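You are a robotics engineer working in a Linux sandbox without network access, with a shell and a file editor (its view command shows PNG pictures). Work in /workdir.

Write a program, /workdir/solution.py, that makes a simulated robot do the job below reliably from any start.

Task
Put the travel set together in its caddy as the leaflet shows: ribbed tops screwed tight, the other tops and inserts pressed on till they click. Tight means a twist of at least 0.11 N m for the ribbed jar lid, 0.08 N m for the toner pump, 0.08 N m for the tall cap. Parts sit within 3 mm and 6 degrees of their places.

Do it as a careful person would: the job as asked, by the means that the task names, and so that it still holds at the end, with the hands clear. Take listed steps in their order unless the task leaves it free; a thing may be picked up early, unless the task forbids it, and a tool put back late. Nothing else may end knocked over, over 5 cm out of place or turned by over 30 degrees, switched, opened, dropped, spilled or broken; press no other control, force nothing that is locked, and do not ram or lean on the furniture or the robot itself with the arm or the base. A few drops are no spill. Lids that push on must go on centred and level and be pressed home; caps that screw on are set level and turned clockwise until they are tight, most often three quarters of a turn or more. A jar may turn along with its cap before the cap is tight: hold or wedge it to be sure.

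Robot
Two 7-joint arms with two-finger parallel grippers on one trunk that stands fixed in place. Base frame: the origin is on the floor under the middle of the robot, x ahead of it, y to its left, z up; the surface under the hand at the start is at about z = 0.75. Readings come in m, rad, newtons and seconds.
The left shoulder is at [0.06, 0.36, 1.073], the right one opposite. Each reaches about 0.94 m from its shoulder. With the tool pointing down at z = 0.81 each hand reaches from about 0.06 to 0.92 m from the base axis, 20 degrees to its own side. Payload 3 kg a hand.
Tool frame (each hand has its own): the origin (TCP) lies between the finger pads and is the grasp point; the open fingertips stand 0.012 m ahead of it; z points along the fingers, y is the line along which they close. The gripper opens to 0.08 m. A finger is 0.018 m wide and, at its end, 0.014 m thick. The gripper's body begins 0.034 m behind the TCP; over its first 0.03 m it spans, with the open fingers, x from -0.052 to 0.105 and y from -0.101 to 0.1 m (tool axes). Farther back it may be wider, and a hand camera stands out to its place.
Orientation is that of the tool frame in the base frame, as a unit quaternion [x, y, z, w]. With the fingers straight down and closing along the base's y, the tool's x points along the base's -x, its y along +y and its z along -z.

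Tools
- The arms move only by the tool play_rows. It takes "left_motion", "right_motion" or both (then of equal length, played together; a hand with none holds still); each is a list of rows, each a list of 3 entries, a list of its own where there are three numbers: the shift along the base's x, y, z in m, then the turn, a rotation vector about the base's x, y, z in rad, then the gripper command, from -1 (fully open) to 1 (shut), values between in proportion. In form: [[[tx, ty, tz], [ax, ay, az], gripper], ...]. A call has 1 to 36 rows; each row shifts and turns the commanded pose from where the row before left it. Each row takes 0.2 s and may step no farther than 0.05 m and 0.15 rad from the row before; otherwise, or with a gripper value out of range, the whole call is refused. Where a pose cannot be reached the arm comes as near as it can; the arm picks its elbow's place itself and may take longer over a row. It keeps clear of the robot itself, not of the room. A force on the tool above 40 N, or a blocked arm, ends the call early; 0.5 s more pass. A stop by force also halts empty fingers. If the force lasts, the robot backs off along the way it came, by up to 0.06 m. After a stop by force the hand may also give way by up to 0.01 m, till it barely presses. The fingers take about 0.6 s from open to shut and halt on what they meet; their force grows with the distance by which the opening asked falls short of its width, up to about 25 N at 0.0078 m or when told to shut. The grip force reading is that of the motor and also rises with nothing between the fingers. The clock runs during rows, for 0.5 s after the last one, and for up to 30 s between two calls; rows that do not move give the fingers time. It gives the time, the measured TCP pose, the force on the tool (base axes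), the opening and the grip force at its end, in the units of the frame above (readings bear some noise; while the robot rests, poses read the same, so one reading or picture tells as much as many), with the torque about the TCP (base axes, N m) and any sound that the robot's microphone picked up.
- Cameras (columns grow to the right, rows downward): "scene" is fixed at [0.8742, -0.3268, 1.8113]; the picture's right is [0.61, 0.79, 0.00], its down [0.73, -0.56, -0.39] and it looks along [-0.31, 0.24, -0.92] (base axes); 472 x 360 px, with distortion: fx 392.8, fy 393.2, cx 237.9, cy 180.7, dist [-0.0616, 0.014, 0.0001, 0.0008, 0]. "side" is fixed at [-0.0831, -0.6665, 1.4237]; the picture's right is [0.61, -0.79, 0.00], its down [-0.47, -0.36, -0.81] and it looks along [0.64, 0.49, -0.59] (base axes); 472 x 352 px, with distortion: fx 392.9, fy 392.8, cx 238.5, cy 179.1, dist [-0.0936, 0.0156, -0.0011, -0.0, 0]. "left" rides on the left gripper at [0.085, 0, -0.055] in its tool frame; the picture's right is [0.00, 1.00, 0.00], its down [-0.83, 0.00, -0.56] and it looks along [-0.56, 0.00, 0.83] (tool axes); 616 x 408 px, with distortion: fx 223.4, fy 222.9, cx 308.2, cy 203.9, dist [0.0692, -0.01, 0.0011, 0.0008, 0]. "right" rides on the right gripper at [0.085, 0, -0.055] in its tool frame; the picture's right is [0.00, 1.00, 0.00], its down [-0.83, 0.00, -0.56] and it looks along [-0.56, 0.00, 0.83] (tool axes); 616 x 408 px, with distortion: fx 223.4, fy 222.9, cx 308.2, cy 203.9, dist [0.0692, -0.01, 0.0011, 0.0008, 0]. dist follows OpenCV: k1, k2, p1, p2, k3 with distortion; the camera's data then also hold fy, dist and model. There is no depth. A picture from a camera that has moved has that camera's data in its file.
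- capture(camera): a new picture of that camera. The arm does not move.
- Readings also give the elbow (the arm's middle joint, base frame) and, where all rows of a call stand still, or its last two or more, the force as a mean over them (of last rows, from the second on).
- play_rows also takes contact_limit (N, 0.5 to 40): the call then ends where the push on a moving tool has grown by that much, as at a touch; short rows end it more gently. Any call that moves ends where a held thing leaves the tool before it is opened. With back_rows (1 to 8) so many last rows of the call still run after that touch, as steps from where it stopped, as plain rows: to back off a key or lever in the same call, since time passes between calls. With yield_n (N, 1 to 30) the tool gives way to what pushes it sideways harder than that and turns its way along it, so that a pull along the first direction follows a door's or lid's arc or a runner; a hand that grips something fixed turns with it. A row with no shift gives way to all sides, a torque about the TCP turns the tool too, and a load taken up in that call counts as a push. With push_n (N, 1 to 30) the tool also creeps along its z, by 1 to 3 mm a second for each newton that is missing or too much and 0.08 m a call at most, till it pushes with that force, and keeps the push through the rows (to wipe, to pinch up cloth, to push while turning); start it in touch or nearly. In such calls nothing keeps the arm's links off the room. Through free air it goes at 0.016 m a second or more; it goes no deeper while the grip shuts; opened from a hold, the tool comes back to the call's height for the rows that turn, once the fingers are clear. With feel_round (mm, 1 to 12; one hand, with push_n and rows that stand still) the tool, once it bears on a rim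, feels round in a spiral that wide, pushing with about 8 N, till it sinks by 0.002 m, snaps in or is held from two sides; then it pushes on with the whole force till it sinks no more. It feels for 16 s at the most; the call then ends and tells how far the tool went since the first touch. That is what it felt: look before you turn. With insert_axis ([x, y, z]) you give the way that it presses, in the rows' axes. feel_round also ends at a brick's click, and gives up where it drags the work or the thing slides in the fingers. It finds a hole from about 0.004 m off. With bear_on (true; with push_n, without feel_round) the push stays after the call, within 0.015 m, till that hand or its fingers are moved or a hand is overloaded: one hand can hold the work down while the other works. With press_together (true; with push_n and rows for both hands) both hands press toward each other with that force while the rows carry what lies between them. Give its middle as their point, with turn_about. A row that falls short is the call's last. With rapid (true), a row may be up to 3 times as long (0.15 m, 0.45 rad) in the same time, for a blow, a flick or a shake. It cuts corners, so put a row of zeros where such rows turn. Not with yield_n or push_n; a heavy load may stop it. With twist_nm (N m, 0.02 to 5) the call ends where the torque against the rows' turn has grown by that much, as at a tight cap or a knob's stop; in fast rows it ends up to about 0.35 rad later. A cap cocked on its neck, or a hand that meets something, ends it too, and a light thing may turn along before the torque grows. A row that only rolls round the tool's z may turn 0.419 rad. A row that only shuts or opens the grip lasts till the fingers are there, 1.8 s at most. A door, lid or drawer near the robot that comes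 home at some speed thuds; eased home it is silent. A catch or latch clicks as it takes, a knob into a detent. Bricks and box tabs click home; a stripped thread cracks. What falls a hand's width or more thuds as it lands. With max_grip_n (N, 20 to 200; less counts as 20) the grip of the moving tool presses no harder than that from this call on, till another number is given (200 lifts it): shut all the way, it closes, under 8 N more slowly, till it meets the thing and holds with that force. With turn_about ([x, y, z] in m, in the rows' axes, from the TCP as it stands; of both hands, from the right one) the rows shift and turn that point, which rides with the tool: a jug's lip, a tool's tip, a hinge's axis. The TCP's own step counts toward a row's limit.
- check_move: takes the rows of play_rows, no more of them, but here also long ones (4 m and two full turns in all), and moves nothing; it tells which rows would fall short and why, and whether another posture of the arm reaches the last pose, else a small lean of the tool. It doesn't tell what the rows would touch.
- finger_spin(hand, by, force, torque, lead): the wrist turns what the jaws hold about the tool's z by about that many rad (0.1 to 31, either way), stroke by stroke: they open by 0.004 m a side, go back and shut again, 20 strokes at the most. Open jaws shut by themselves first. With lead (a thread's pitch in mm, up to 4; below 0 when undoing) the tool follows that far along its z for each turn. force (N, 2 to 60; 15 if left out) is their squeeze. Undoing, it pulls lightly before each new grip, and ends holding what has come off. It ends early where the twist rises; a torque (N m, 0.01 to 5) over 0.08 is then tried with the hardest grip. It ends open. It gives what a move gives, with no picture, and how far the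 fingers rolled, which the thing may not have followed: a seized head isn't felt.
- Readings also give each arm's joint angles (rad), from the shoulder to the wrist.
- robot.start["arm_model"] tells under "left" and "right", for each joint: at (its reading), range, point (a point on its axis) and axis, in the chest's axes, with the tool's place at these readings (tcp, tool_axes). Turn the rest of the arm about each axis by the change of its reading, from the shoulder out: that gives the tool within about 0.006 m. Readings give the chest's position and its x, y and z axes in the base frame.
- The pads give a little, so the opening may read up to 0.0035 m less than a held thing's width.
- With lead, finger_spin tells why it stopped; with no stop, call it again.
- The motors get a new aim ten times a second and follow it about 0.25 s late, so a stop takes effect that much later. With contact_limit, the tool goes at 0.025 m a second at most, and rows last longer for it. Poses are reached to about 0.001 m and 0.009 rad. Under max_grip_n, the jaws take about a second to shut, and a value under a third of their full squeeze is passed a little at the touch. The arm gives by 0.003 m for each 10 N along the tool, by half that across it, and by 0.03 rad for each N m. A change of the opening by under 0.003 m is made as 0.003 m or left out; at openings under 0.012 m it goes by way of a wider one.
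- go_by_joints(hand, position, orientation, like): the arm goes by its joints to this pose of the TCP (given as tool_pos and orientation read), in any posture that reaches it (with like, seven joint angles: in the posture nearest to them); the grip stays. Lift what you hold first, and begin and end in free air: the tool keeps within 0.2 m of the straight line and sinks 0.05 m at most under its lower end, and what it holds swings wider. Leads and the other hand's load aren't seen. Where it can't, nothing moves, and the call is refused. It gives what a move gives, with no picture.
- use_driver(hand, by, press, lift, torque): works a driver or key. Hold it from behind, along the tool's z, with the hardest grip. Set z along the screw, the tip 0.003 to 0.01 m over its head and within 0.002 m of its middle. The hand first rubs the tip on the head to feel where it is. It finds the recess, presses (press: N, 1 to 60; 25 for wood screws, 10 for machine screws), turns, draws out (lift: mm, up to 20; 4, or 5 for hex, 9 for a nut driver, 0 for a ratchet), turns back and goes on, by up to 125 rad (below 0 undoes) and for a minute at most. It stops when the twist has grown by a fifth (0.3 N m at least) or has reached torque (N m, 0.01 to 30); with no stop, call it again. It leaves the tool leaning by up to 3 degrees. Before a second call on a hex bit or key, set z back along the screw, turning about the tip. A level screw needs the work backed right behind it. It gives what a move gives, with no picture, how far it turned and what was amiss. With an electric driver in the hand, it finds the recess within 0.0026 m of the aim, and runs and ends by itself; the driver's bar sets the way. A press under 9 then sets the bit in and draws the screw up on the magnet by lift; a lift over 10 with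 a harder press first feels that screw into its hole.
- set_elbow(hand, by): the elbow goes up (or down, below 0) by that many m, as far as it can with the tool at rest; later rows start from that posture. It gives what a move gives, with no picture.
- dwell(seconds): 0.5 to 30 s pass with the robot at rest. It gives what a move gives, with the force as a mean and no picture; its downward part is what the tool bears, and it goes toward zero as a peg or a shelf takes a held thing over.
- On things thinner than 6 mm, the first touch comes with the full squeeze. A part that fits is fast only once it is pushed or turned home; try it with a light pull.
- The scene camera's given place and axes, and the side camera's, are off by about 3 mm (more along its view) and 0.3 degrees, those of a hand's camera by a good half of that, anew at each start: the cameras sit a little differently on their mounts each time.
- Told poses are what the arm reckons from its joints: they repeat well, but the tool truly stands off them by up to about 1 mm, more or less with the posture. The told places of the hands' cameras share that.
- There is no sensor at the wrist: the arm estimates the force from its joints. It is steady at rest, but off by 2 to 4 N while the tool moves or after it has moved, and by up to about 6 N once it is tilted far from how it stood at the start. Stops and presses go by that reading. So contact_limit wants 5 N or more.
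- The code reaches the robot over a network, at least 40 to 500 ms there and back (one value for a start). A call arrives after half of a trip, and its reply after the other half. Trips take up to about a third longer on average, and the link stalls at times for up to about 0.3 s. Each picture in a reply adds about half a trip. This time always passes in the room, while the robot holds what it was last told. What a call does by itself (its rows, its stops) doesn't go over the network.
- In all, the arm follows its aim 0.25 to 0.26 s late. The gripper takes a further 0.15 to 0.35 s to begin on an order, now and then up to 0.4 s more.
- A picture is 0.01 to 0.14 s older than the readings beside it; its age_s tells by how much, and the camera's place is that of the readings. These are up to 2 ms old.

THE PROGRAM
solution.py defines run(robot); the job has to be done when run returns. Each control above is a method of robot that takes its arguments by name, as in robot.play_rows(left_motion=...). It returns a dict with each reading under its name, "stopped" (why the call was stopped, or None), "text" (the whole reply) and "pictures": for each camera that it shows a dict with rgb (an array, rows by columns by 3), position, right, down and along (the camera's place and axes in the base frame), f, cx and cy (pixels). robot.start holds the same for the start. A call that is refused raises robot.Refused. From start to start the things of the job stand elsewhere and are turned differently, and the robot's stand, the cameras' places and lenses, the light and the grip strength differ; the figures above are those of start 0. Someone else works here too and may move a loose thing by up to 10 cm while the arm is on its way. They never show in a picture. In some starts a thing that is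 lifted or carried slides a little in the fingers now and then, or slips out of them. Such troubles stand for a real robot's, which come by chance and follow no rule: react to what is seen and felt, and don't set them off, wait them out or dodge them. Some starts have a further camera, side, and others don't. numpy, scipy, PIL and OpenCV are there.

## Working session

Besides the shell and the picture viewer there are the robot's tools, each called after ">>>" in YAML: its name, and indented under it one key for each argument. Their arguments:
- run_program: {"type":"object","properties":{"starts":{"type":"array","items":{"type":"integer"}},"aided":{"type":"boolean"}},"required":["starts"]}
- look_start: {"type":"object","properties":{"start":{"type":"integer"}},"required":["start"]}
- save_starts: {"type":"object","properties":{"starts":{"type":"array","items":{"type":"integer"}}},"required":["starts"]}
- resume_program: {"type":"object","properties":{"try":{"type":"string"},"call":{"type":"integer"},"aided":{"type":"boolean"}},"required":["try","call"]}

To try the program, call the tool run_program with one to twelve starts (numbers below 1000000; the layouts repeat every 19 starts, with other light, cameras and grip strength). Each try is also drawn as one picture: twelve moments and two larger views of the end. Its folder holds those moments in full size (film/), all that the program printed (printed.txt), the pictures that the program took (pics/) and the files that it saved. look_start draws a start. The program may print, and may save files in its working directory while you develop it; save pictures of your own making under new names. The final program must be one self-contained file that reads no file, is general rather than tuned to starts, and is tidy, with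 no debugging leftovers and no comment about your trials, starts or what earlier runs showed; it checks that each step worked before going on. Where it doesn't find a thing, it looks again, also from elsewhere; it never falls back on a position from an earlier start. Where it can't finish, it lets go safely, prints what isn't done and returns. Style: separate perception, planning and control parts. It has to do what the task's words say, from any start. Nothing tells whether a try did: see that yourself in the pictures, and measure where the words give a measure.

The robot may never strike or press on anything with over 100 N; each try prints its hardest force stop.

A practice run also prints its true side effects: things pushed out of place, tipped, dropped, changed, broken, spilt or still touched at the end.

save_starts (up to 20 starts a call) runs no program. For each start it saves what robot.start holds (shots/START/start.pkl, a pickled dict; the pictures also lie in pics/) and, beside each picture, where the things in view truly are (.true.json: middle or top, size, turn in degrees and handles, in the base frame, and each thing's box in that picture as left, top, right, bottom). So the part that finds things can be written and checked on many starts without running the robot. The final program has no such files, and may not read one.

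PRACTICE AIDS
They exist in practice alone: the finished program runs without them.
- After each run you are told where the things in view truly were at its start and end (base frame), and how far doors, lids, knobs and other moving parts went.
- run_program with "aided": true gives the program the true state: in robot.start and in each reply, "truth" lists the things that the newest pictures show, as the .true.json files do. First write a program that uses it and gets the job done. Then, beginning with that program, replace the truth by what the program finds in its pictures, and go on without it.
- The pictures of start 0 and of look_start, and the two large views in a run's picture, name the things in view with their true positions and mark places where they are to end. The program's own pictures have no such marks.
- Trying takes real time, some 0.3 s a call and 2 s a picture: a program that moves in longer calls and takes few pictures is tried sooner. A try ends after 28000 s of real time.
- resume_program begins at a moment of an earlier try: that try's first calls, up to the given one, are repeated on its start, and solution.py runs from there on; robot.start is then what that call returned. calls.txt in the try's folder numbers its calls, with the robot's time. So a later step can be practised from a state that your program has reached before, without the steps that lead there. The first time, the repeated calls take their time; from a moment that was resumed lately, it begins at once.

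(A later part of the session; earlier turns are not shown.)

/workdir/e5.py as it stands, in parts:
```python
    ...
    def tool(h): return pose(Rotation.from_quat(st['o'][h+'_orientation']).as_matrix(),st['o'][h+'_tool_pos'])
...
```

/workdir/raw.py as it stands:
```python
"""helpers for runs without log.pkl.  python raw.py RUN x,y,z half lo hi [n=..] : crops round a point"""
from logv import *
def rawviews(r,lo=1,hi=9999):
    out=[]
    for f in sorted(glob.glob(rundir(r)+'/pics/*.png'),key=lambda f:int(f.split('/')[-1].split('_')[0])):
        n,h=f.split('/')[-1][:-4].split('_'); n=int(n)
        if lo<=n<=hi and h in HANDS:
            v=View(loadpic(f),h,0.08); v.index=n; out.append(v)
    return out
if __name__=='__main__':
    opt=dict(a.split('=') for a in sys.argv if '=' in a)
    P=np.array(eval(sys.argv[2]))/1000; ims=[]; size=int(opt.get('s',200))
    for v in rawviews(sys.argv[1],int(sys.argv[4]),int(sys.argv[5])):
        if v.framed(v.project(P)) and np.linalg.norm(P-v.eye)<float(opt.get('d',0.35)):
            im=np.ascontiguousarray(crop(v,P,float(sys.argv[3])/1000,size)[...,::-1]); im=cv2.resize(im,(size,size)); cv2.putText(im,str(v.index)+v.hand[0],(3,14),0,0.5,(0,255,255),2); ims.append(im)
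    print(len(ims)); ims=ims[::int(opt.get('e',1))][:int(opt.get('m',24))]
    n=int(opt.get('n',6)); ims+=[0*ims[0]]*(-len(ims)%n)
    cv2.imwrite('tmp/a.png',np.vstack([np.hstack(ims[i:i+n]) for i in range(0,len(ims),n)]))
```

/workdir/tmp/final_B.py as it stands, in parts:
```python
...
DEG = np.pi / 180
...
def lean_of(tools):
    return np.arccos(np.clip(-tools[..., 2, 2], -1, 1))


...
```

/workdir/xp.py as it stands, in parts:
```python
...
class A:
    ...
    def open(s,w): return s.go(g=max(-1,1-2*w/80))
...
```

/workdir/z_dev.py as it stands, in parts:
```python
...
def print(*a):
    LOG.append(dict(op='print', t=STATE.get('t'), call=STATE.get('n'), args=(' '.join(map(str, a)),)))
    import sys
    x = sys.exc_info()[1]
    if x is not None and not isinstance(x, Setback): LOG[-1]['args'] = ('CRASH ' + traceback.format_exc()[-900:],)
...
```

```bash
cd /workdir && cat src/c4_find.py src/c3_search.py src/c1_camera.py
```

```text
LOOSE_ORDER = (*UNITS, "square jar", "toner bottle", "jar lid", "talc shaker", "roller bottle", "tall cap", "talc cap",
               "cream refill", "brush handle", "brush head", "lip balm", "toner pump", "sifter", "balm cap", "pump button",
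               "roller ball", "ball holder", "wide cover", "narrow cover")
CREDIBLE, CONVINCING, PLAIN = 1.1, 1.4, 2.0
ENOUGH_EDGES = 55  # fewer edge points than that may well fit by chance
LOW, HIGH = (TABLE, MAT), (TABLE + 20 * MM, TABLE + 23 * MM)  # floors: the table or a mat, and the top of the caddy
CADDY_YAWS = np.arange(8) * np.pi / 8
LEAFLET_LEAN = 31 * DEG
STAND_ON_MAT = pose(None, [88 * MM, 101 * MM, 6 * MM])
PUMP_IN_STAND = pose(None, [0, 0, 3.5 * MM])


def tilt_of(T):
    return angle_between(T[:3, 2], UP)


def lies(T):
    return abs(T[2, 2]) < 0.7


def upright(T, pivot=np.zeros(3)):
    return turned_about(T, swing(T[:3, 2], UP), apply(T, pivot))


def flipped(shape, T):
    return turned_about(T, np.pi * T[:3, 0], apply(T, shape.heart))


def aligned(shape, T, like):
    """The pose turned about the shape's own axis to be as like the other as its symmetry allows."""
    R = T[:3, :3].T @ like[:3, :3]
    angle = np.arctan2(R[1, 0] - R[0, 1], R[0, 0] + R[1, 1])
    return T @ pose(turn((angle - shape.square * wrapped(angle, np.pi / 2)) * UP))


def apart(shape, A, B):
    """How far the shape's two ends are from each other's places at two poses."""
    ends = [np.zeros(3), 2 * shape.middle]
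    return float(np.linalg.norm(apply(A, ends) - apply(B, ends), axis=1).max())


def attitudes(shape):
    """A spread of the ways in which a loose part may lean, lie or stand on its head."""
    slender = shape.height > 4 * shape.half_width
    tilts = [(15, 4), (60, 6), (90, 20 if slender else 10), (180, shape.height < 3 * shape.half_width)]
    spins = [0, 45 * DEG] if shape.square else [0]
    return [turn(way * UP) @ turn([0, tilt * DEG, 0]) @ turn(spin * UP) for tilt, count in tilts
            for way in np.arange(count) * 2 * np.pi / max(count, 1) for spin in spins[:2 if tilt < 30 else 1]]


def floor_under(points, slabs, margin=0.0):
    """The height of the table under each point, or of one of the flat things on it, taken larger by the margin."""
    floor = np.full(np.shape(points)[:-1], TABLE)
    for shape, T in slabs:
        (slab, *wells), local = shape.lathes, apply(inverse(T), points)[..., :2]
        top = np.where((np.abs(local) < slab.core + slab.radius + margin).all(-1), shape.height, 0)
        for well in wells:
            from_core = np.linalg.norm(np.maximum(np.abs(local - well.centre) - well.core, 0), axis=-1)
            top[from_core < well.profile[-1, 0] - margin] = WELL_FLOOR
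        floor = np.maximum(floor, TABLE + top)
    return floor


def unrest(shape, T, slabs, others):
    """How far a pose would have a thing sink into another one or into what it rests on, or float above that."""
    cloud = apply(T, shape.cloud)
    sunk = (floor_under(cloud, slabs, -4 * MM) - cloud[:, 2]).max()
    afloat = (cloud[:, 2] - floor_under(cloud, slabs, 4 * MM)).min()
    overlaps = [-other.distance(apply(inverse(place) @ T, shape.sparse_cloud)).min() - 2 * MM for other, place in others
                if other.reach < 0.1 and np.linalg.norm(place[:3, 3] - T[:3, 3]) < 2 * (shape.reach + other.reach)]
    return max(sunk, afloat, *overlaps, 2 * MM) - 2 * MM


def coverage(evidence, shape, T):
    """From 1 where the pictures show the shape's colours at that pose to -1 where they show ground; 0 if it is hidden."""
    (total,), (seen,) = evidence.score(shape, evidence.votes(shape), T[None, :3, :3], apply(T, shape.heart)[None])
    return float(total / max(seen, 0.5))


def judged(evidence, shape, votes, fit):
    """Adds what a fit is worth: by its edges, and by how well the colours fill its outline and stop there."""
    R, heart = fit.pose[None, :3, :3], apply(fit.pose, shape.heart)[None]
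    (total,), (seen,) = evidence.score(shape, votes, R, heart)
    (wide_total,), (wide_seen,) = evidence.score(shape, votes, R, heart, 1.5)
    beyond = (wide_total - total) / max(wide_seen - seen, 0.1)
    fill = float(total / max(seen, 0.1) - max(beyond + 0.2, 0))
    fit.worth = fill * min(seen, 1.3) ** 0.5 + 1.5 * fit.support
    return fit


def candidates(evidence, shape, votes, spots, floors, axes, tumbling, random):
    """The few distinct poses near the spots that cover the shape's colours best."""
    places, axes = map(np.array, zip(*itertools.product(spots, axes)))
    found = []
    for T in climb(evidence, shape, votes, axes, places, floors, tumbling, random):
        marks = apply(T, [np.zeros(3), 2 * shape.middle, [shape.radius * shape.square, 0, 0]])
        if all(np.abs(marks - other).max() > 0.25 * shape.half_width for _, other in found):
            found.append((T, marks))
    return [T for T, _ in found[:4]]


def find_standing(shape, evidence, area, yaws, random, lean=0.0):
    """Finds a large thing that stands on the table at about one of the yaws."""
    votes = evidence.votes(shape)
    axes = [turn(yaw * UP) @ turn([0, lean, 0]) for yaw in yaws]
    spots = [spot for _, spot in evidence.spots(shape, votes, area, [TABLE + shape.heart[2] * np.cos(lean)], 3)]
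    spots += [spots[0] + 0.3 * shape.half_width * level(way * np.pi / 2)[:2] for way in range(4)]
    poses = [raised(T, TABLE - T[2, 3]) for T in candidates(evidence, shape, votes, spots, LOW, axes, False, random)]
    if shape is SHAPES["caddy"]:
        poses += [T @ pose(turn(np.pi * UP)) for T in poses]
    tie = stiffness([10 * MM, 10 * MM, 0.5 * MM], [0.001, 0.001, 0.1])
    fits = [judged(evidence, shape, votes, fit_pose(shape, T, evidence.views, tie, (), (14, 10, 7, 5, 3, 2))) for T in poses]
    return max(fits, key=lambda fit: fit.worth, default=None)


def settled(shape, T, slabs, within=5 * MM):
    """The nearest pose in which a shape stands or lies flat; if that is so near the floor under it, then right on it."""
    up, heart = T[2, :3], apply(T, shape.heart)
    side = level(heading(up) - shape.square * wrapped(heading(up), np.pi / 2))
    T = turned_about(T, swing(T[:3, :3] @ max(UP, -UP, side, key=lambda way: way @ up), UP), heart)
    rise = floor_under(heart, slabs) + resting_heights(shape, T[None, :3, :3])[0] - heart[2]
    return raised(T, rise * (abs(rise) < within))


def fit_loose(shape, T, views, others, slabs, reaches=(5, 4, 3, 3, 2, 2)):
    """Fits a loose part. One that all but stands or lies flat is taken to do so, unless a mat's edge may tilt it."""
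    fit = fit_pose(shape, T, views, stiffness(4 * MM, 0.2), others, reaches, pivot=shape.heart)
    flat = settled(shape, fit.pose, slabs)
    if turn_between(flat, fit.pose) < 14 * DEG:
        tie, cloud = stiffness([3 * MM, 3 * MM, 0.5 * MM], [0.002, 0.002, 0.1]), apply(flat, shape.sparse_cloud)
        flat_fit = fit_pose(shape, flat, views, tie, others, (3, 2, 2), pivot=shape.heart)
        even = floor_under(cloud, slabs, 2 * MM).max() == floor_under(cloud, slabs, -2 * MM).min()
        if flat_fit.support > fit.support - (0.12 if even or turn_between(flat, fit.pose) < 5 * DEG else 0.02):
            return flat_fit
    return fit


def openness(shape, T, views, others, end):
    """How open a cap looks at its foot (0) or its top (1): above 0 if open, below if shut, 0 if out of sight.

    The wall of a bore is darker than its rim, whereas its floor may shine."""
    ring, found = np.array([level(angle * DEG) for angle in range(0, 360, 15)]), []
    radii = (shape.bore + shape.radius) / 2, shape.bore - 0.8 * MM
    rim, lip = (apply(T, ring * radius + end * shape.height * UP) for radius in radii)
    for view in views:
        if (2 * end - 1) * unit(view.eye - apply(T, shape.middle)) @ T[:3, 2] > 0.35 and in_sight(view, rim, others).mean() > 0.9:
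            darkening = sample(view.tones, view.project(rim)) - sample(view.tones, view.project(lip))
            found.append(np.quantile(darkening[:, 2], 0.75) - 0.22)
    return float(np.mean(found)) if found else 0.0


def find_loose(name, evidence, area, floors, others, slabs, random):
    """Finds a part that stands, leans or lies within the area, on a floor between those two heights.

    If slabs are given, it has to rest on them or on the table."""
    shape = SHAPES[name]
    votes = evidence.votes(shape)

    def rated(T):
        fit = fit_loose(shape, T, evidence.views, others, slabs)
        fit.support *= min(fit.points / ENOUGH_EDGES, 1)
        judged(evidence, shape, votes, fit)
        fit.worth -= 0.2 * (tilt_of(fit.pose) > 105 * DEG) + (unrest(shape, fit.pose, slabs, others) / (10 * MM) if slabs else 0)
        return fit

    spins = [turn(spin * DEG * UP) for spin in ([0, 30, 60] if shape.square else [0])]
    fits, heights = [], floors[0] + np.array([shape.heart[2], shape.half_width])
    for rank, (strength, spot) in enumerate(evidence.spots(shape, votes, area, heights, 12)):
        best = max([fit.worth for fit in fits], default=0)
        if best > CONVINCING and (rank > 2 or strength < 0.1):
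            break
        here = [rated(T) for T in candidates(evidence, shape, votes, [spot], floors, spins, False, random)[:2]]
        if max(fit.worth for fit in here) < PLAIN:
            here += [rated(T) for T in candidates(evidence, shape, votes, [spot], floors, attitudes(shape), True, random)[:3]]
        fits += here
    best = max(fits, key=lambda fit: fit.worth)
    if tilt_of(best.pose) < 45 * DEG:
        return best
    other = rated(flipped(shape, best.pose))
    return other if other.worth > best.worth or shape.clear and not lies(best.pose) else best


MAT_COLOUR = np.array([88.0, 102.0, 105.0])
STRAY = 0.05


def colour_gain(views):
    """The factors that bring a camera's colours to those of the table of materials, judged by the mat."""
    colours = np.vstack([cv2.blur(view.rgb, (3, 3))[20:260:4, ::4].reshape(-1, 3) for view in views]).astype(float)
    r, g, b = np.log(colours + 4).T
    wood = np.median(g[(r - g > 0.25) & (g - b > 0.6)])
    mat = (b - r > 0.03) & (b - r < 0.5) & (g - r > 0.03) & (np.abs(b - g) < 0.2) & (np.abs(g - wood) < 0.35)
    return (MAT_COLOUR / np.median(colours[mat], 0)).astype(np.float32)


def likeness(tones, material):
    """The density of the material's tones at each pixel's tone."""
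    total = 0
    for cloud in np.array(MATERIALS[material]) / 100:
        (a, b, c), spread = cloud[6:], cloud[3:6]
        whiten = np.linalg.inv(np.linalg.cholesky(np.array([[1, a, b], [a, 1, c], [b, c, 1]]) * np.outer(spread, spread)))
        squares = cv2.transform(tones, np.c_[whiten, -whiten @ cloud[:3]]) ** 2
        fall = 1 + cv2.transform(squares, np.full((1, 3), 0.2))
        total = total + np.float32(0.07 * np.linalg.det(whiten) / len(MATERIALS[material])) / (fall * fall) ** 2
    return total


def raster(area, cell, border=0.0):
    """A grid of places that covers a convex polygon and a border round it, and which of them lie in the polygon."""
    low, high = area.min(0) - border, area.max(0) + border
    grid = np.dstack(np.meshgrid(*map(np.arange, low, high, [cell, cell]), indexing="ij"))
    corners = np.round((area - low) / cell).astype(np.int32)[:, ::-1]
    return grid, cv2.fillConvexPoly(np.zeros(grid.shape[:2], np.uint8), corners, 1) > 0


def around(point, reach, bounds=None):
    """A rectangle round a point, as far as it is within the bounds (a convex polygon)."""
    area = np.asarray(point)[:2] + np.array([[-1, -1], [1, -1], [1, 1], [-1, 1]]) * reach
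    if bounds is not None:
        size, common = cv2.intersectConvexConvex(area.astype(np.float32), bounds.astype(np.float32))
        return common[:, 0].astype(float) if size > 0 else area
    return area


def by_rays(view, test):
    """A test of the camera's rays, made on a coarse grid and spread over the whole picture."""
    rows, columns = view.rgb.shape[:2]
    grid = np.dstack(np.meshgrid(np.arange(4, columns, 8), np.arange(4, rows, 8)))
    passed = test(view.rays(grid)).reshape(grid.shape[:2]).astype(np.float32)
    return cv2.resize(passed, (columns, rows), interpolation=cv2.INTER_NEAREST)


def view_depth(view):
    """How far each pixel sees: not at all on the gripper and at the picture's border, else far."""
    depth = 9 * by_rays(view, lambda rays: ~behind_fingers(view, view.eye + rays))
    depth[:4] = depth[-1] = depth[:, 0] = depth[:, -1] = 0
    return depth


def looks_onto(view, table):
    """1 for the pixels whose rays meet the table top, else 0."""
    sides = np.roll(table, -1, 0) - table

    def test(rays):
        offsets = (view.eye + rays * (TABLE - view.eye[2]) / np.minimum(rays[:, 2:], -1e-3))[:, None, :2] - table
        turns = sides[:, 0] * offsets[..., 1] - sides[:, 1] * offsets[..., 0]
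        return (turns > 0).all(1) | (turns < 0).all(1)
    return by_rays(view, test)


def find_table(views):
    """The outline of the wooden table top, as far as the pictures show it."""
    grid, _ = raster(around([0.55, 0], np.array([0.6, 0.9])), 6 * MM)
    places, total = np.dstack([grid, np.full(grid.shape[:2], TABLE)]), 0
    for view in views:
        seen = in_sight(view, places.reshape(-1, 3)).reshape(grid.shape[:2])
        total = total + seen * np.where(likeness(sample(view.tones, view.project(places)), "wood") > 10 * STRAY, 1, -0.3)
    wood = cv2.morphologyEx((total > 0).astype(np.uint8), cv2.MORPH_OPEN, np.ones((5, 5)))
    return cv2.approxPolyDP(cv2.convexHull(grid[wood > 0].astype(np.float32)), 4 * MM, True)[:, 0].astype(float)


class Evidence:
    """What some pictures say about where a thing is, beyond what the table and the known things explain."""

    def __init__(self, views, table, ground=("wood", "mat")):
        self.views = views
        self.ground = [STRAY + sum(likeness(view.tones, material) for material in ground) for view in views]
        self.depth = [view_depth(view) for view in views]
        self.unclaimed = [looks_onto(view, table).astype(np.float32) for view in views]

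    def explain(self, shape, T):
        """Takes a known thing into account: it claims the pixels that look like it and hides what is behind it."""
        cloud = apply(T, shape.cloud)
        for view, ground, depth, unclaimed in zip(self.views, self.ground, self.depth, self.unclaimed):
            ahead = (cloud - view.eye) @ view.camera[:3, 2] > 10 * MM
            if ahead.sum() < 3:
                continue
            outline = cv2.convexHull(np.round(view.project(cloud[ahead])).astype(np.int32))
            inside = cv2.dilate(cv2.fillConvexPoly(np.zeros(depth.shape, np.uint8), outline, 1), np.ones((3, 3))) > 0
            if inside.any():
                own = sum(likeness(view.tones[inside][None], material)[0] for material, _ in shape.paint)
                unclaimed[inside] *= 3 * own < ground[inside]
                away = np.linalg.norm(apply(T, shape.heart) - view.eye) + max(0.0, 2 * (shape.reach - 50 * MM))
                depth[inside] = np.minimum(depth[inside], away + 0.5 * shape.half_width)

    def votes(self, shape):
        """For each view and material of the shape: from -1 (ground) to 1 (that material) for each pixel.

        Stray colours say nothing against a mat, since things stand on it."""
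        found = [np.array([likeness(view.tones, material) for material, _ in shape.paint]) for view in self.views]
        if shape is SHAPES["mat"]:
            found = [own + STRAY for own in found]
        return [np.minimum((own - ground) / (own + ground), unclaimed)
                for own, ground, unclaimed in zip(found, self.ground, self.unclaimed)]

    def lookup(self, k, points):
        """The pixels of points in view k, whether they are in sight, and the unit vectors to its eye."""
        view, depth = self.views[k], self.depth[k]
        pixels = (view.project(points) + 0.5).astype(np.int32)
        u, v = np.clip(pixels[..., 0], 0, depth.shape[1] - 1), np.clip(pixels[..., 1], 0, depth.shape[0] - 1)
        sight = view.eye - points
        away = np.sqrt(np.einsum("...i,...i", sight, sight))
        return u, v, away < depth[v, u], sight / away[..., None]

    def score(self, shape, votes, R, hearts, swell=1.0):
        """For poses given by axes and hearts: the votes summed over the outline's area, and that area in sight.

        Both are means over the views, in units of the shape's mean outline area."""
        points, normals, areas, coats = shape.sparse_skin
        turns = R.transpose(0, 2, 1)
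        points, normals = hearts[:, None] + swell * (points - shape.heart) @ turns, normals @ turns
        total, seen = 0, 0
        for k, vote in enumerate(votes):
            u, v, visible, sight = self.lookup(k, points)
            weights = np.maximum(np.einsum("npi,npi->np", normals, sight), 0) * visible * areas
            total, seen = total + (weights * vote[coats, v, u]).sum(1), seen + weights.sum(1)
        scale = 4 * swell ** 2 / areas.sum() / len(votes)
        return total * scale, seen * scale

    def spots(self, shape, votes, area, heights, count):
        """How strongly and where the shape's colours gather within the area (a convex polygon), the best first."""
        cell = max(4 * MM, shape.half_width / 12)
        grid, within = raster(area, cell, 2 * shape.half_width)
        size = 2 * int(0.7 * shape.half_width / cell) + 1
        best = np.full(grid.shape[:2], -1.0)
        for height in heights:
            total, seen = 0, 0
            for k, vote in enumerate(votes):
                u, v, visible, _ = self.lookup(k, np.dstack([grid, np.full(grid.shape[:2], height)]))
                total, seen = total + vote[:, v, u].max(0) * visible, seen + visible
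            mean = total / (seen + 0.25 * len(votes))
            best = np.maximum(best, cv2.blur(mean, (size, size)) - np.maximum(cv2.blur(mean, (3 * size, 3 * size)) + 0.2, 0))
        found, best = [], np.where(within, best, -2)
        while not found or (len(found) < count and best.max() > max(found[0][0] - 0.7, -0.4)):
            peak = np.unravel_index(best.argmax(), best.shape)
            found.append((best[peak], grid[peak]))
            best[np.linalg.norm(grid - grid[peak], axis=2) < 1.5 * shape.half_width] = -2
        return found


def resting_heights(shape, R):
    """How high the shape's heart is above its lowest point, for each of the axes R."""
    return -(R[:, 2] @ (shape.cloud - shape.heart).T).min(1)


def climb(evidence, shape, votes, R, places, floors, tumbling, random):
    """Improves poses by trial and error, keeping ever fewer of them. Each rests on a floor between those two heights."""
    places = np.c_[places, np.full(len(places), np.mean(floors))]
    twists = [0.25, 0.25, 0.35] if tumbling else [0, 0, 0.15]
    stages = (60, 6, 1.0), (16, 12, 1.0), (10, 14, 0.7), (6, 16, 0.5), (5, 20, 0.3), (4, 20, 0.2), (4, 20, 0.1)
    for keep, trials, reach in stages:
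        n = min(keep, len(R))
        noise = random.normal(size=(n, trials, 6)) * reach * (np.arange(trials) > 0)[:, None]
        R = turn((noise[..., 3:] * twists).reshape(-1, 3)) @ np.repeat(R[:n], trials, 0)
        places = (places[:n, None] + noise[..., :3] * [0.3 * shape.half_width, 0.3 * shape.half_width, 4 * MM]).reshape(-1, 3)
        places[:, 2] = np.clip(places[:, 2], *floors)
        scores = evidence.score(shape, votes, R, places + np.outer(resting_heights(shape, R), UP))[0].reshape(n, trials)
        chosen = (np.arange(n) * trials + scores.argmax(1))[np.argsort(-scores.max(1))]
        R, places = R[chosen], places[chosen]
    hearts = places + np.outer(resting_heights(shape, R), UP)
    return [pose(axes, heart - axes @ shape.heart) for axes, heart in zip(R, hearts)]


# ======================================================================================================================
# Perception
# ======================================================================================================================

CAMERA_MOUNT = pose(turn([0, -0.5972, 0]) @ turn([0, 0, np.pi / 2]), [0.085, 0, -0.055])


class View:
    """One picture of a hand's camera, with the pose of the tool and the shape and grip pose of what it held."""

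    def __init__(self, picture, hand, opening, mount=CAMERA_MOUNT, load=None):
        self.rgb = picture["rgb"]
        self.hand, self.opening, self.load = hand, opening, load
        u, _, v = np.linalg.svd(np.array([picture["right"], picture["down"], picture["along"]], float).T)
        self.tool = pose(u @ v, picture["position"]) @ inverse(CAMERA_MOUNT)
        self.mount = mount
        self.focal = np.array([picture["f"], picture.get("fy", picture["f"])])
        self.centre = np.array([picture["cx"], picture["cy"]])
        self.distortion = np.array(picture.get("dist", np.zeros(5)), float)
        self.gain = np.ones(3, np.float32)

    @cached_property
    def image(self):
        return self.rgb.astype(np.float32)

    @cached_property
    def tones(self):
        """Redness, blueness and brightness of each pixel, on a logarithmic scale."""
        logs = cv2.log(cv2.GaussianBlur(self.image, (3, 3), 0.6) * self.gain + 8)
        return cv2.transform(logs, np.array([[1, -1, 0], [0, -1, 1], [1 / 3, 1 / 3, 1 / 3]]))

    @property
    def camera(self):
        return self.tool @ self.mount

    @property
    def eye(self):
        return self.camera[:3, 3]

    def recalibrate(self, mount, gain):
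        self.mount, self.gain = mount, gain
        self.__dict__.pop("tones", None)

    def from_tool(self):
        """The same picture with the tool's frame as its world, for looking at the hand and what it holds."""
        view = copy.copy(self)
        view.tool, view.load = np.eye(4), None
        return view

    def pixels(self, local):
        """Pixels of points given in the camera's frame; points far outside the view come out far outside, too."""
        depth = np.maximum(local[..., 2], 1e-3)
        x, y = local[..., 0] / depth, local[..., 1] / depth
        k1, k2, p1, p2, k3 = self.distortion
        r2 = np.minimum(x * x + y * y, 3.0)
        radial = 1 + r2 * (k1 + r2 * (k2 + r2 * k3))
        bent = [x * radial + 2 * p1 * x * y + p2 * (r2 + 2 * x * x), y * radial + p1 * (r2 + 2 * y * y) + 2 * p2 * x * y]
        return np.clip(np.stack(bent, -1) * self.focal + self.centre, -3e3, 3e3)

    def project(self, points):
        return self.pixels(apply(inverse(self.camera), points))

    def rays(self, pixels):
        matrix = np.array([[self.focal[0], 0, self.centre[0]], [0, self.focal[1], self.centre[1]], [0, 0, 1]])
        flat = cv2.undistortPointsIter(np.asarray(pixels, float).reshape(-1, 1, 2), matrix, self.distortion, None, None,
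                                       (cv2.TERM_CRITERIA_COUNT, 20, 0)).reshape(-1, 2)
        return unit(np.c_[flat, np.ones(len(flat))] @ self.camera[:3, :3].T)

    def framed(self, pixels, border=3):
        rows, columns = self.rgb.shape[:2]
        u, v = pixels[..., 0], pixels[..., 1]
        return (u > border) & (u < columns - border) & (v > border + 3) & (v < rows - border)


def sample(image, pixels):
    """The image's values at the pixels, interpolated."""
    flat = pixels.reshape(-1, 2).astype(np.float32)
    spare = -len(flat) % 256
    grid = np.vstack([flat, np.zeros((spare + 256 * (len(flat) == 0), 2), np.float32)]).reshape(-1, 256, 2)
    values = cv2.remap(image, grid, None, cv2.INTER_LINEAR, borderMode=cv2.BORDER_REPLICATE)
    return values.reshape((-1,) + image.shape[2:])[:len(flat)].reshape(pixels.shape[:-1] + image.shape[2:])


def edge_profiles(image, pixels, normals, reach):
    """Offsets along the normals, the pixels there, and the relative contrast of an edge at each."""
    offsets = np.arange(-reach - 1, reach + 1.01, 0.5)
    lines = pixels[:, None] + offsets[:, None] * normals[:, None]
    aside = (normals[:, ::-1] * [1, -1])[:, None]
    values = (sample(image, lines - aside) + sample(image, lines) + sample(image, lines + aside)) / 3
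    slope = values[:, 4:] + values[:, 3:-1] - values[:, 1:-3] - values[:, :-4]
    scale = values.mean(1, keepdims=True)
    scale = 0.5 * scale + 0.5 * scale.mean(2, keepdims=True) + 12
    return offsets[2:-2], lines[:, 2:-2], np.sqrt(((slope / scale) ** 2).mean(2)) / 3


def edge_peaks(offsets, contrast):
    """The contrast where it has a local peak (else 0), and the peaks' offsets to a fraction of a pixel."""
    left, middle, right = contrast[:, :-2], contrast[:, 1:-1], contrast[:, 2:]
    peak = (middle >= left) & (middle > right)
    shift = 0.25 * (right - left) / np.maximum(2 * middle - left - right, 1e-6)
    return np.where(peak, middle, 0), offsets[1:-1] + np.where(peak, shift, 0)
```

```bash
cd /workdir && cat > t_219.py <<'E'
from raw import *
vs=rawviews('44_219')
calls=[l.split() for l in open('runs/044_start219/calls.txt')]
caps=[(int(c[0]),float(c[1])) for c in calls if c[3]=='capture']
print(len(vs),len(caps))
last=None
for v,c in zip(vs,caps[-len(vs):]):
    p=v.tool[:3,3]
    if p[2]<0.87:
        print(v.index,v.hand[0],c,(p*1000).round(),round(lean_of(v.tool)/DEG))
E
python t_219.py | tail -90
```

```text
492 492
183 r (153, 443.1) [ 618. -371.  852.] 0
185 r (155, 445.5) [ 568. -406.  842.] 0
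191 r (160, 453.9) [ 544. -383.  847.] 0
193 r (162, 455.9) [ 494. -417.  837.] 0
201 r (170, 468.9) [ 426. -230.  848.] 0
203 r (172, 471.0) [ 476. -279.  837.] 0
243 r (209, 555.0) [ 420. -478.  822.] 40
246 r (211, 557.5) [ 443. -397.  850.] 10
310 r (271, 730.0) [ 554. -137.  849.] 10
312 r (273, 733.5) [503. -55. 821.] 40
407 r (363, 968.4) [466.  91. 840.] 0
409 r (365, 971.0) [528.  60. 830.] 0
414 r (370, 982.0) [546. -20. 841.] 0
416 r (372, 984.0) [517. -73. 832.] 0
422 r (378, 995.1) [516. -73. 837.] 0
425 l (381, 1005.9) [501. 193. 844.] 0
427 l (383, 1008.0) [501. 122. 834.] 0
433 l (388, 1019.4) [586.  -2. 843.] 0
435 l (390, 1021.4) [516.  -3. 832.] 0
442 l (397, 1033.6) [516.  -4. 834.] 0
445 r (400, 1048.2) [413. 271. 858.] 0
447 r (402, 1050.2) [427. 213. 849.] 0
462 l (416, 1080.8) [444. 156. 859.] 0
464 l (418, 1082.8) [428. 214. 849.] 0
477 l (431, 1105.4) [516.  -4. 857.] 0
480 r (434, 1119.7) [348. 282. 830.] 0
482 r (436, 1121.9) [414. 309. 820.] 0
488 r (441, 1132.1) [486. -22. 861.] 0
490 r (443, 1134.9) [517. -74. 852.] 0
498 r (451, 1151.7) [384. 170. 830.] 0
500 r (453, 1153.7) [404. 113. 819.] 0
505 r (458, 1162.9) [514.  55. 862.] 0
507 r (460, 1165.0) [515.  -5. 852.] 0
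537 r (489, 1233.1) [516.  -5. 850.] 0
545 r (497, 1246.1) [514.  -4. 853.] 0
547 r (499, 1251.1) [ 614. -212.  864.] 0
549 r (501, 1253.1) [ 555. -225.  853.] 0
555 r (506, 1262.8) [ 641. -125.  854.] 0
557 r (508, 1264.8) [ 582. -140.  844.] 0
565 r (516, 1279.3) [ 582. -141.  852.] 0
568 l (519, 1291.0) [607. 127. 864.] 0
570 l (521, 1292.9) [580. 180. 853.] 0
577 l (528, 1306.0) [585. -72. 844.] 0
585 l (536, 1320.4) [583. -70. 852.] 0
597 l (547, 1337.2) [584.  -4. 860.] 0
606 r (556, 1359.8) [ 488. -136.  825.] 0
608 r (558, 1361.8) [ 448. -181.  814.] 0
615 r (565, 1373.2) [ 582. -141.  866.] 0
626 l (575, 1398.8) [542. 169. 833.] 0
628 l (577, 1400.8) [521. 225. 823.] 0
635 l (584, 1414.0) [584. -71. 869.] 1
644 l (593, 1435.0) [629. 314. 823.] 0
646 l (595, 1437.0) [637. 244. 813.] 0
651 l (600, 1447.4) [541. 166. 803.] 0
659 r (608, 1470.9) [499.  94. 846.] 45
662 r (610, 1472.9) [560. 130. 805.] 45
672 r (620, 1505.3) [494.  98. 819.] 40
674 r (622, 1507.7) [555. 133. 809.] 40
783 r (728, 1730.2) [589. -52. 869.] 40
844 r (788, 1905.8) [ 557. -127.  864.] 0
847 r (790, 1910.7) [454. -81. 838.] 20
939 r (880, 2137.4) [568. -55. 869.] 40
941 r (882, 2142.1) [ 401. -420.  829.] 15
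943 r (884, 2144.1) [ 435. -481.  818.] 15
949 r (890, 2155.4) [ 454. -412.  828.] 15
951 r (892, 2157.4) [ 436. -480.  817.] 15
957 r (898, 2170.1) [ 438. -421.  830.] 0
959 r (900, 2172.1) [ 427. -480.  820.] 0
965 r (906, 2185.9) [ 498. -455.  828.] 15
969 r (910, 2191.9) [ 438. -490.  818.] 15
975 r (916, 2206.6) [ 400. -431.  830.] 0
977 r (918, 2208.6) [ 429. -482.  820.] 0
1037 r (976, 2384.7) [ 558. -126.  864.] 0
1039 r (978, 2389.6) [454. -80. 838.] 20
1133 r (1070, 2610.5) [568. -55. 868.] 40
1137 r (1074, 2618.6) [ 416. -545.  831.] 0
1139 r (1076, 2620.6) [ 427. -486.  821.] 0
1147 r (1084, 2639.2) [ 357. -468.  829.] 15
1149 r (1086, 2641.5) [ 440. -485.  818.] 15
1185 r (1122, 2715.1) [410. 330. 827.] 0
1187 r (1124, 2717.1) [433. 275. 817.] 0
1207 l (1143, 2757.8) [474. 303. 831.] 0
1209 l (1145, 2759.7) [534. 310. 821.] 0
1275 r (1210, 2894.7) [ 557. -126.  864.] 0
1277 r (1212, 2899.5) [453. -80. 838.] 20
1336 r (1270, 3074.6) [ 558. -127.  864.] 0
1338 r (1272, 3079.5) [453. -80. 838.] 20
```

View /workdir/runs/044_start219/film.png

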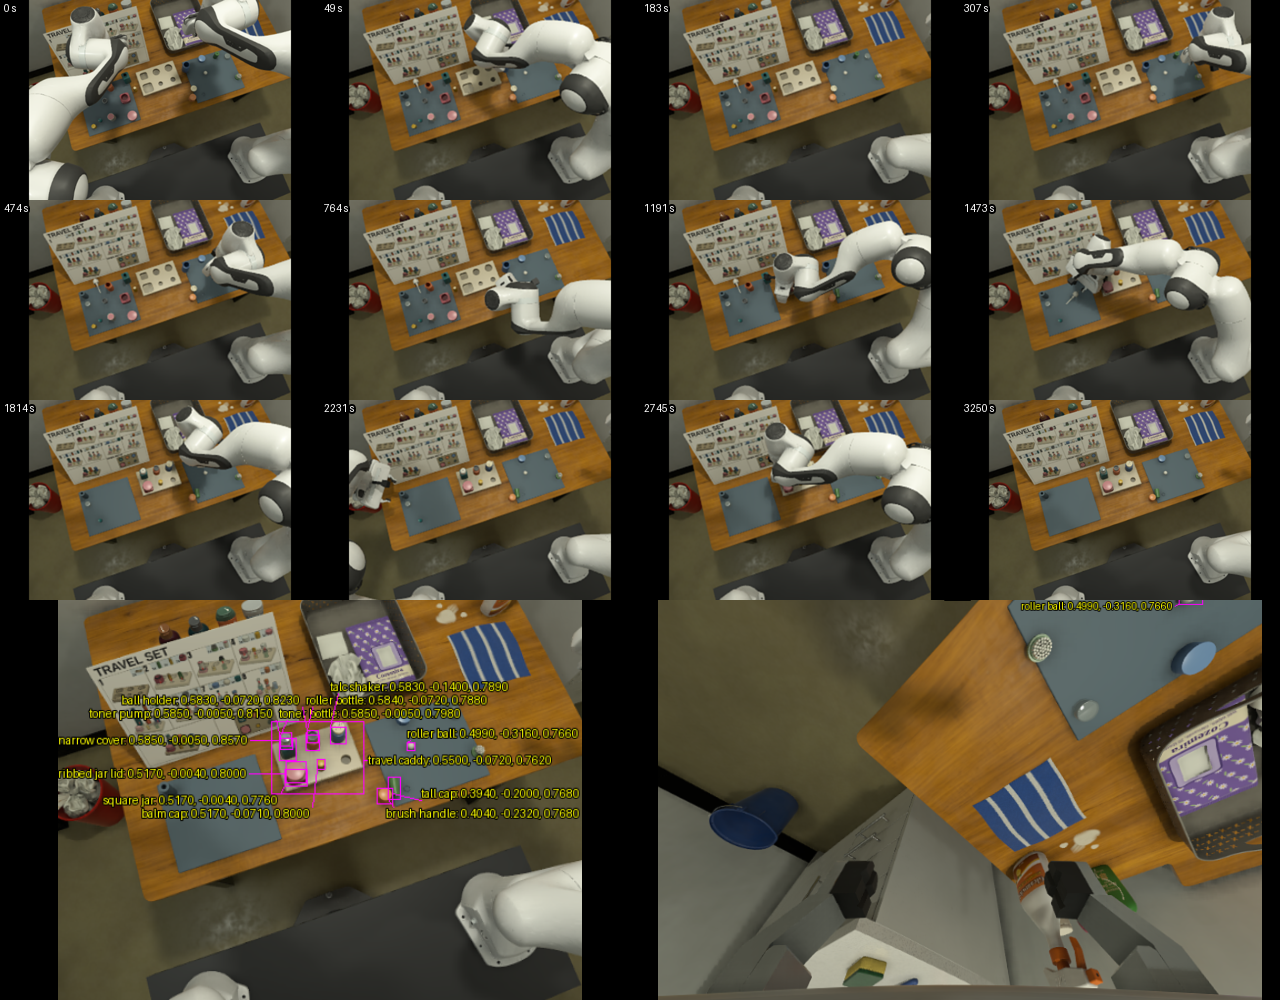

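```bash
cd /workdir && cat src/e1_arm.py | sed -n 1,110p; cat src/c2_fit.py | sed -n 1,130p; cat t_surv.py
```

```text
# ======================================================================================================================
# Control
# ======================================================================================================================

ROWS_PER_CALL = 36
GIVE = 0.4 * MM  # how far the arm gives for each newton along the tool
TOUCH = 7


class Setback(Exception):
    """A step did not go as planned, so the next one has to be planned anew."""


class Surprise(Setback):
    """A thing is not where it was thought to be, which is no fault of the plan."""


class Slip(Setback):
    """A held part has left the fingers."""

    def __init__(self, name, place):
        super().__init__(f"the {name} slipped out of the fingers")
        self.name, self.place = name, place


class ThreadFeel:
    """Tells from short turning steps under a push when a cap is tight.

    The cap then stops sinking along its thread. If its bottle is wedged, the twist rises until the fingers slip round
    the cap, and slipping fingers sink much faster than the thread would take them."""

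    PITCH = 3 * MM

    def __init__(self):
        self.height, self.steps, self.tight = None, [], False

    def note(self, angle, height, torque, wedged):
        if self.height:
            self.steps.append((angle, self.height - height, torque))
        self.height = height
        if len(self.steps) > 1:
            angles, sinks, torques = np.transpose(self.steps[::-1])
            recent = np.searchsorted(np.cumsum(angles), 110 * DEG) + 1
            stalled = recent <= len(angles) and sinks[:recent].sum() < 0.45 * self.PITCH * angles[:recent].sum() / (2 * np.pi)
            self.tight = stalled or wedged and (sinks[:2].sum() > 1.2 * MM or torques[:2].min() > 0.4)


class Arm:
    """One arm with its gripper and its camera. Moves are reckoned from its aim, the pose that it was last told."""

    def __init__(self, robot, hand):
        self.robot, self.hand = robot, hand
        self.mount, self.gain, self.samples, self.offsets = CAMERA_MOUNT, np.ones(3, np.float32), 0, []
        self.load = self.grip = None
        self.opening, self.clicked, self.parked, self.trail = 0.08, False, False, []
        self.read(robot.start)
        self.aim = self.tool

    @property
    def boxes(self):
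        return hull(self.width, 0, self.load, self.grip)

    def read(self, reply):
        self.tool = pose(Rotation.from_quat(reply[f"{self.hand}_orientation"]).as_matrix(), reply[f"{self.hand}_tool_pos"])
        self.posture = np.array(reply[f"{self.hand}_joint angles"])
        self.force, self.torque = np.array(reply[f"{self.hand}_wrist_force"]), np.array(reply[f"{self.hand}_torque"])
        self.width, self.squeeze = reply[f"{self.hand}_width"], reply[f"{self.hand}_grasp_force"]
        self.stopped, self.time = reply.get("stopped"), reply["time_s"]
        self.clicked |= "snap" in str(reply.get("heard"))

    def check_load(self):
        """Fingers that have closed further have lost their load, or hold it where it is narrower."""
        name = self.load
        if name and self.width < self.grip.width - 4 * MM:
            if self.width < 2 * MM or self.squeeze < 10:
                self.load = None
                raise Slip(name, self.tool[:3, 3])
            self.grip = self.grip.narrowed(SHAPES[name], unit(-self.tool[2, :3] * [1, 0, 1]), self.width)
            raise Surprise(f"the {name} has slid in the fingers")

    def look(self):
        """A picture from the hand's camera, whose told place is brought in line with the tool's readings."""
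        picture = self.robot.capture(camera=self.hand)["pictures"][self.hand]
        view = View(picture, self.hand, self.width, self.mount, self.load and (SHAPES[self.load], self.grip.pose))
        self.offsets.append(self.tool[:3, 3] - view.tool[:3, 3])
        view.tool, view.gain = shifted(view.tool, np.mean(self.offsets, 0)), self.gain
        return view

    def calibrate(self, views):
        """Learns the camera's place and colours from pictures of the mats taken with the fingers wide open,
        unless it has done so from more pictures before."""
        if len(views) > self.samples:
            mount, support = find_mount(views)
            self.mount, self.gain, self.samples = mount if support > 0.3 else self.mount, colour_gain(views), len(views)
        for view in views:
            view.recalibrate(self.mount, self.gain)

    def play(self, poses, **options):
        """Plays a row from each pose to the next, and tells whether the arm got through without a stop."""
        rows = [[(B[:3, 3] - A[:3, 3]).tolist(), rotvec_of(B[:3, :3] @ A[:3, :3].T).tolist(), 1 - self.opening / 0.04]
                for A, B in itertools.pairwise(poses)]
        self.stopped, self.trail = None, poses
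        try:
            while rows and not self.stopped:
                call, rows = rows[:ROWS_PER_CALL], rows[ROWS_PER_CALL:]
                self.read(self.robot.play_rows(**{f"{self.hand}_motion": call}, **options))
        finally:
            self.aim = self.aim_after(poses, options.get("push_n"))
        self.check_load()
        return not self.stopped
@dataclass
class Fit:
    """A fitted pose, the share of the expected edges that were found there, and the number of edge points in view."""

    pose: np.ndarray
    support: float = 0.0
    points: int = 0
    worth: float = 0.0


def behind_fingers(view, points, margin=1.5 * MM):
    """Which points the view's own gripper hides, or the part in it."""
    to_tool = inverse(view.tool)
    eye, local = view.mount[:3, 3], apply(to_tool, points)
    boxes = gripper_boxes(view.opening)[:7] + margin * np.array([-1, 1])[:, None]
    with np.errstate(divide="ignore", invalid="ignore"):
        crossings = (boxes[None] - eye) / (local - eye)[:, None, None]
    enter, leave = crossings.min(2).max(2), crossings.max(2).min(2)
    hidden = ((enter < leave) & (leave > 0) & (enter < 1)).any(1)
    if view.load:
        shape, back = view.load[0], inverse(view.load[1])
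        hidden |= shape.hides(apply(back, local), apply(back, eye), 2 * margin)
    return hidden


def in_sight(view, points, others=(), margin=1.0 * MM):
    """Which points are in the picture and hidden neither by the gripper nor by the other (shape, pose) pairs."""
    seen = view.framed(view.project(points)) & ~behind_fingers(view, points)
    if seen.any():
        middle = points[seen].mean(0)
        size, way = np.linalg.norm(points[seen] - middle, axis=1).max(), view.eye - middle
        for shape, T in others:
            offset = apply(T, shape.middle) - middle
            if np.linalg.norm(offset - np.clip(offset @ way / (way @ way), 0, 1) * way) < size + shape.reach:
                back = inverse(T)
                seen[seen] = ~shape.hides(apply(back, points[seen]), apply(back, view.eye), margin, skip=2 * margin + MM)
    return seen


def visible_edges(shape, T, view, others):
    places, tangents, _, outline = shape.edges(apply(inverse(T), view.eye))
    seen = in_sight(view, apply(T, places), others) if others is not None else slice(None)
    return places[seen], tangents[seen], outline[seen]


def match_edges(view, points, tangents, reach):
    """For points on edges of a model: how far off the picture's edge is, its contrast, and how the distance changes
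    as the points move (pixels per m), with the length in pixels that each point stands for."""
    pixels = view.project(points)
    slopes = (view.project(points[:, None] + 1e-4 * np.eye(3)) - pixels[:, None]) / 1e-4
    along = np.einsum("ni,nij->nj", tangents, slopes)
    across = unit(along)[:, ::-1] * [1, -1]
    offsets, _, contrast = edge_profiles(view.image, pixels, across, reach)
    peaks, at = edge_peaks(offsets, contrast)
    best = (np.minimum(peaks, 0.25) * np.exp(-(at / reach) ** 2)).argmax(1)[:, None]
    gap, contrast = np.take_along_axis(at, best, 1)[:, 0], np.take_along_axis(peaks, best, 1)[:, 0]
    return gap, contrast, np.einsum("nij,nj->ni", slopes, across), np.linalg.norm(along, axis=1)


def stiffness(shift, tilt, axes=np.eye(3)):
    """How firmly a fit is tied to its prior pose, given the expected errors along and about the axes."""
    frame = np.kron(np.eye(2), axes)
    return frame @ np.diag(1 / np.r_[np.ones(3) * shift, np.ones(3) * tilt] ** 2) @ frame.T


def fit_pose(shape, prior, views, tie, others=(), reaches=(6, 4, 3, 2, 2), start=None, pivot=None):
    """Moves a shape until its edges lie on those in the pictures. The tie holds its pivot (its foot) near the prior."""
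    T = prior if start is None else start
    pivot = np.zeros(3) if pivot is None else pivot
    for step, reach in enumerate(reaches):
        if step % 3 == 0:
            edges = [(view, *visible_edges(shape, T, view, others)[:2]) for view in views]
            edges = [edge for edge in edges if len(edge[1]) > 5]
            if not edges:
                return Fit(T)
        centre, rows = apply(T, pivot), []
        for view, places, tangents in edges:
            points = apply(T, places)
            gap, contrast, slope, length = match_edges(view, points, tangents @ T[:3, :3].T, reach)
            rows.append(np.c_[gap, contrast, np.minimum(length * shape.spacing / 4, 1), slope, np.cross(points - centre, slope)])
        rows = np.vstack(rows)
        gap, found, share, J = rows[:, 0], np.clip(rows[:, 1] / 0.05 - 0.3, 0, 1), rows[:, 2], rows[:, 3:]
        error = np.r_[apply(prior, pivot) - centre, rotvec_of(prior[:3, :3] @ T[:3, :3].T)]
        move, scale = np.zeros(6), 0.3 * reach
        for _ in range(4):
            weights = share * found / (1 + ((gap - J @ move) / scale) ** 2) ** 2 / (2 * scale) ** 2
            information = (J.T * weights) @ J + tie
            move = np.linalg.solve(information, (J.T * weights) @ gap + tie @ error)
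        T = shifted(turned_about(T, move[3:], centre), move[:3])
    close = np.exp(-0.5 * ((gap - J @ move) / 0.8) ** 2)
    return Fit(T, float((share * found * close).sum() / share.sum()), len(gap))


class PadEdges:
    """The straight edges of the two dark finger pads that the hand's own camera sees, in the tool frame."""

    spacing = 1.0 * MM
    SIZE = (7.5, -4.7, 10.5, 2.0, 10.1, 8.92, -6.2)

    def __init__(self, opening):
        side, rear, tip, inner, outer, link, far = self.SIZE
        lines = [((side, inner, tip), (side, outer, tip)), ((side, outer, tip), (side, outer, rear)),
                 ((side, link, rear), (-side, link, rear)), ((-side, link, far), (-side, inner, far))]
        places, tangents = [], []
        for (a, b), way in itertools.product(np.array(lines) * MM + [0, opening / 2, 0], (1, -1)):
            places.append(np.linspace(a, b, 12)[2:-2] * [1, way, 1])
            tangents.append(np.tile(way * unit(b - a) * [1, way, 1], (8, 1)))
        self.places, self.tangents = np.vstack(places), np.vstack(tangents)

    def edges(self, _eye):
        return self.places, self.tangents, None, np.ones(len(self.places), bool)

    def darkness(self, view, shifts):
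        """For each shift of the pads, how much darker the picture is just inside their edges than just outside."""
        outward = 1.5 * unit(view.project(self.places + MM * self.tangents) - view.project(self.places))[:, ::-1] * [1, -1]
        light, pixels = np.log(view.image.mean(2) + 8), view.project(self.places + shifts[:, None])
        return np.clip(sample(light, pixels + outward) - sample(light, pixels - outward), -0.4, 0.4).mean(1)


def find_mount(views):
    """Where a camera truly sits on its gripper, from pictures with equally open fingers; and how well they fit."""
    view = views[0].from_tool()
    view.image, view.mount = np.mean([v.image for v in views], 0), CAMERA_MOUNT
    tie, pads = stiffness(3 * MM, [0.002, 0.002, 0.004], CAMERA_MOUNT[:3, :3]), PadEdges(view.opening)
    shifts = (np.array(list(np.ndindex(25, 25, 25))) - 12) * [0.6 * MM, 0.6 * MM, MM] @ CAMERA_MOUNT[:3, :3].T
    start = pose(None, shifts[pads.darkness(view, shifts).argmax()])
    fit = fit_pose(pads, np.eye(4), [view], tie, None, (3, 2, 2, 2, 1.5, 1.5), start, view.eye)
    return inverse(fit.pose) @ CAMERA_MOUNT, fit.support


from logv import *
for r in sys.argv[1:]:
    R=Run(r); bad=[]
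    for e in R.ops('find_parts')[:2]:
        S=R.scene(e); O=Observer(S); O.find_parts(e['args'][0],[R.view(v) for v in e['args'][1]],*e['args'][2:4])
        for n in e['args'][0]:
            a,b=e['after'].get(n),S.poses.get(n)
            if (a is None)!=(b is None) or (a is not None and apart(SHAPES[n],a,b)>2*MM and n!='roller ball'): bad.append('%s: %s -> %s'%(n,err(e,n,a),err(e,n,b)))
    print(r,bad,flush=True)
```

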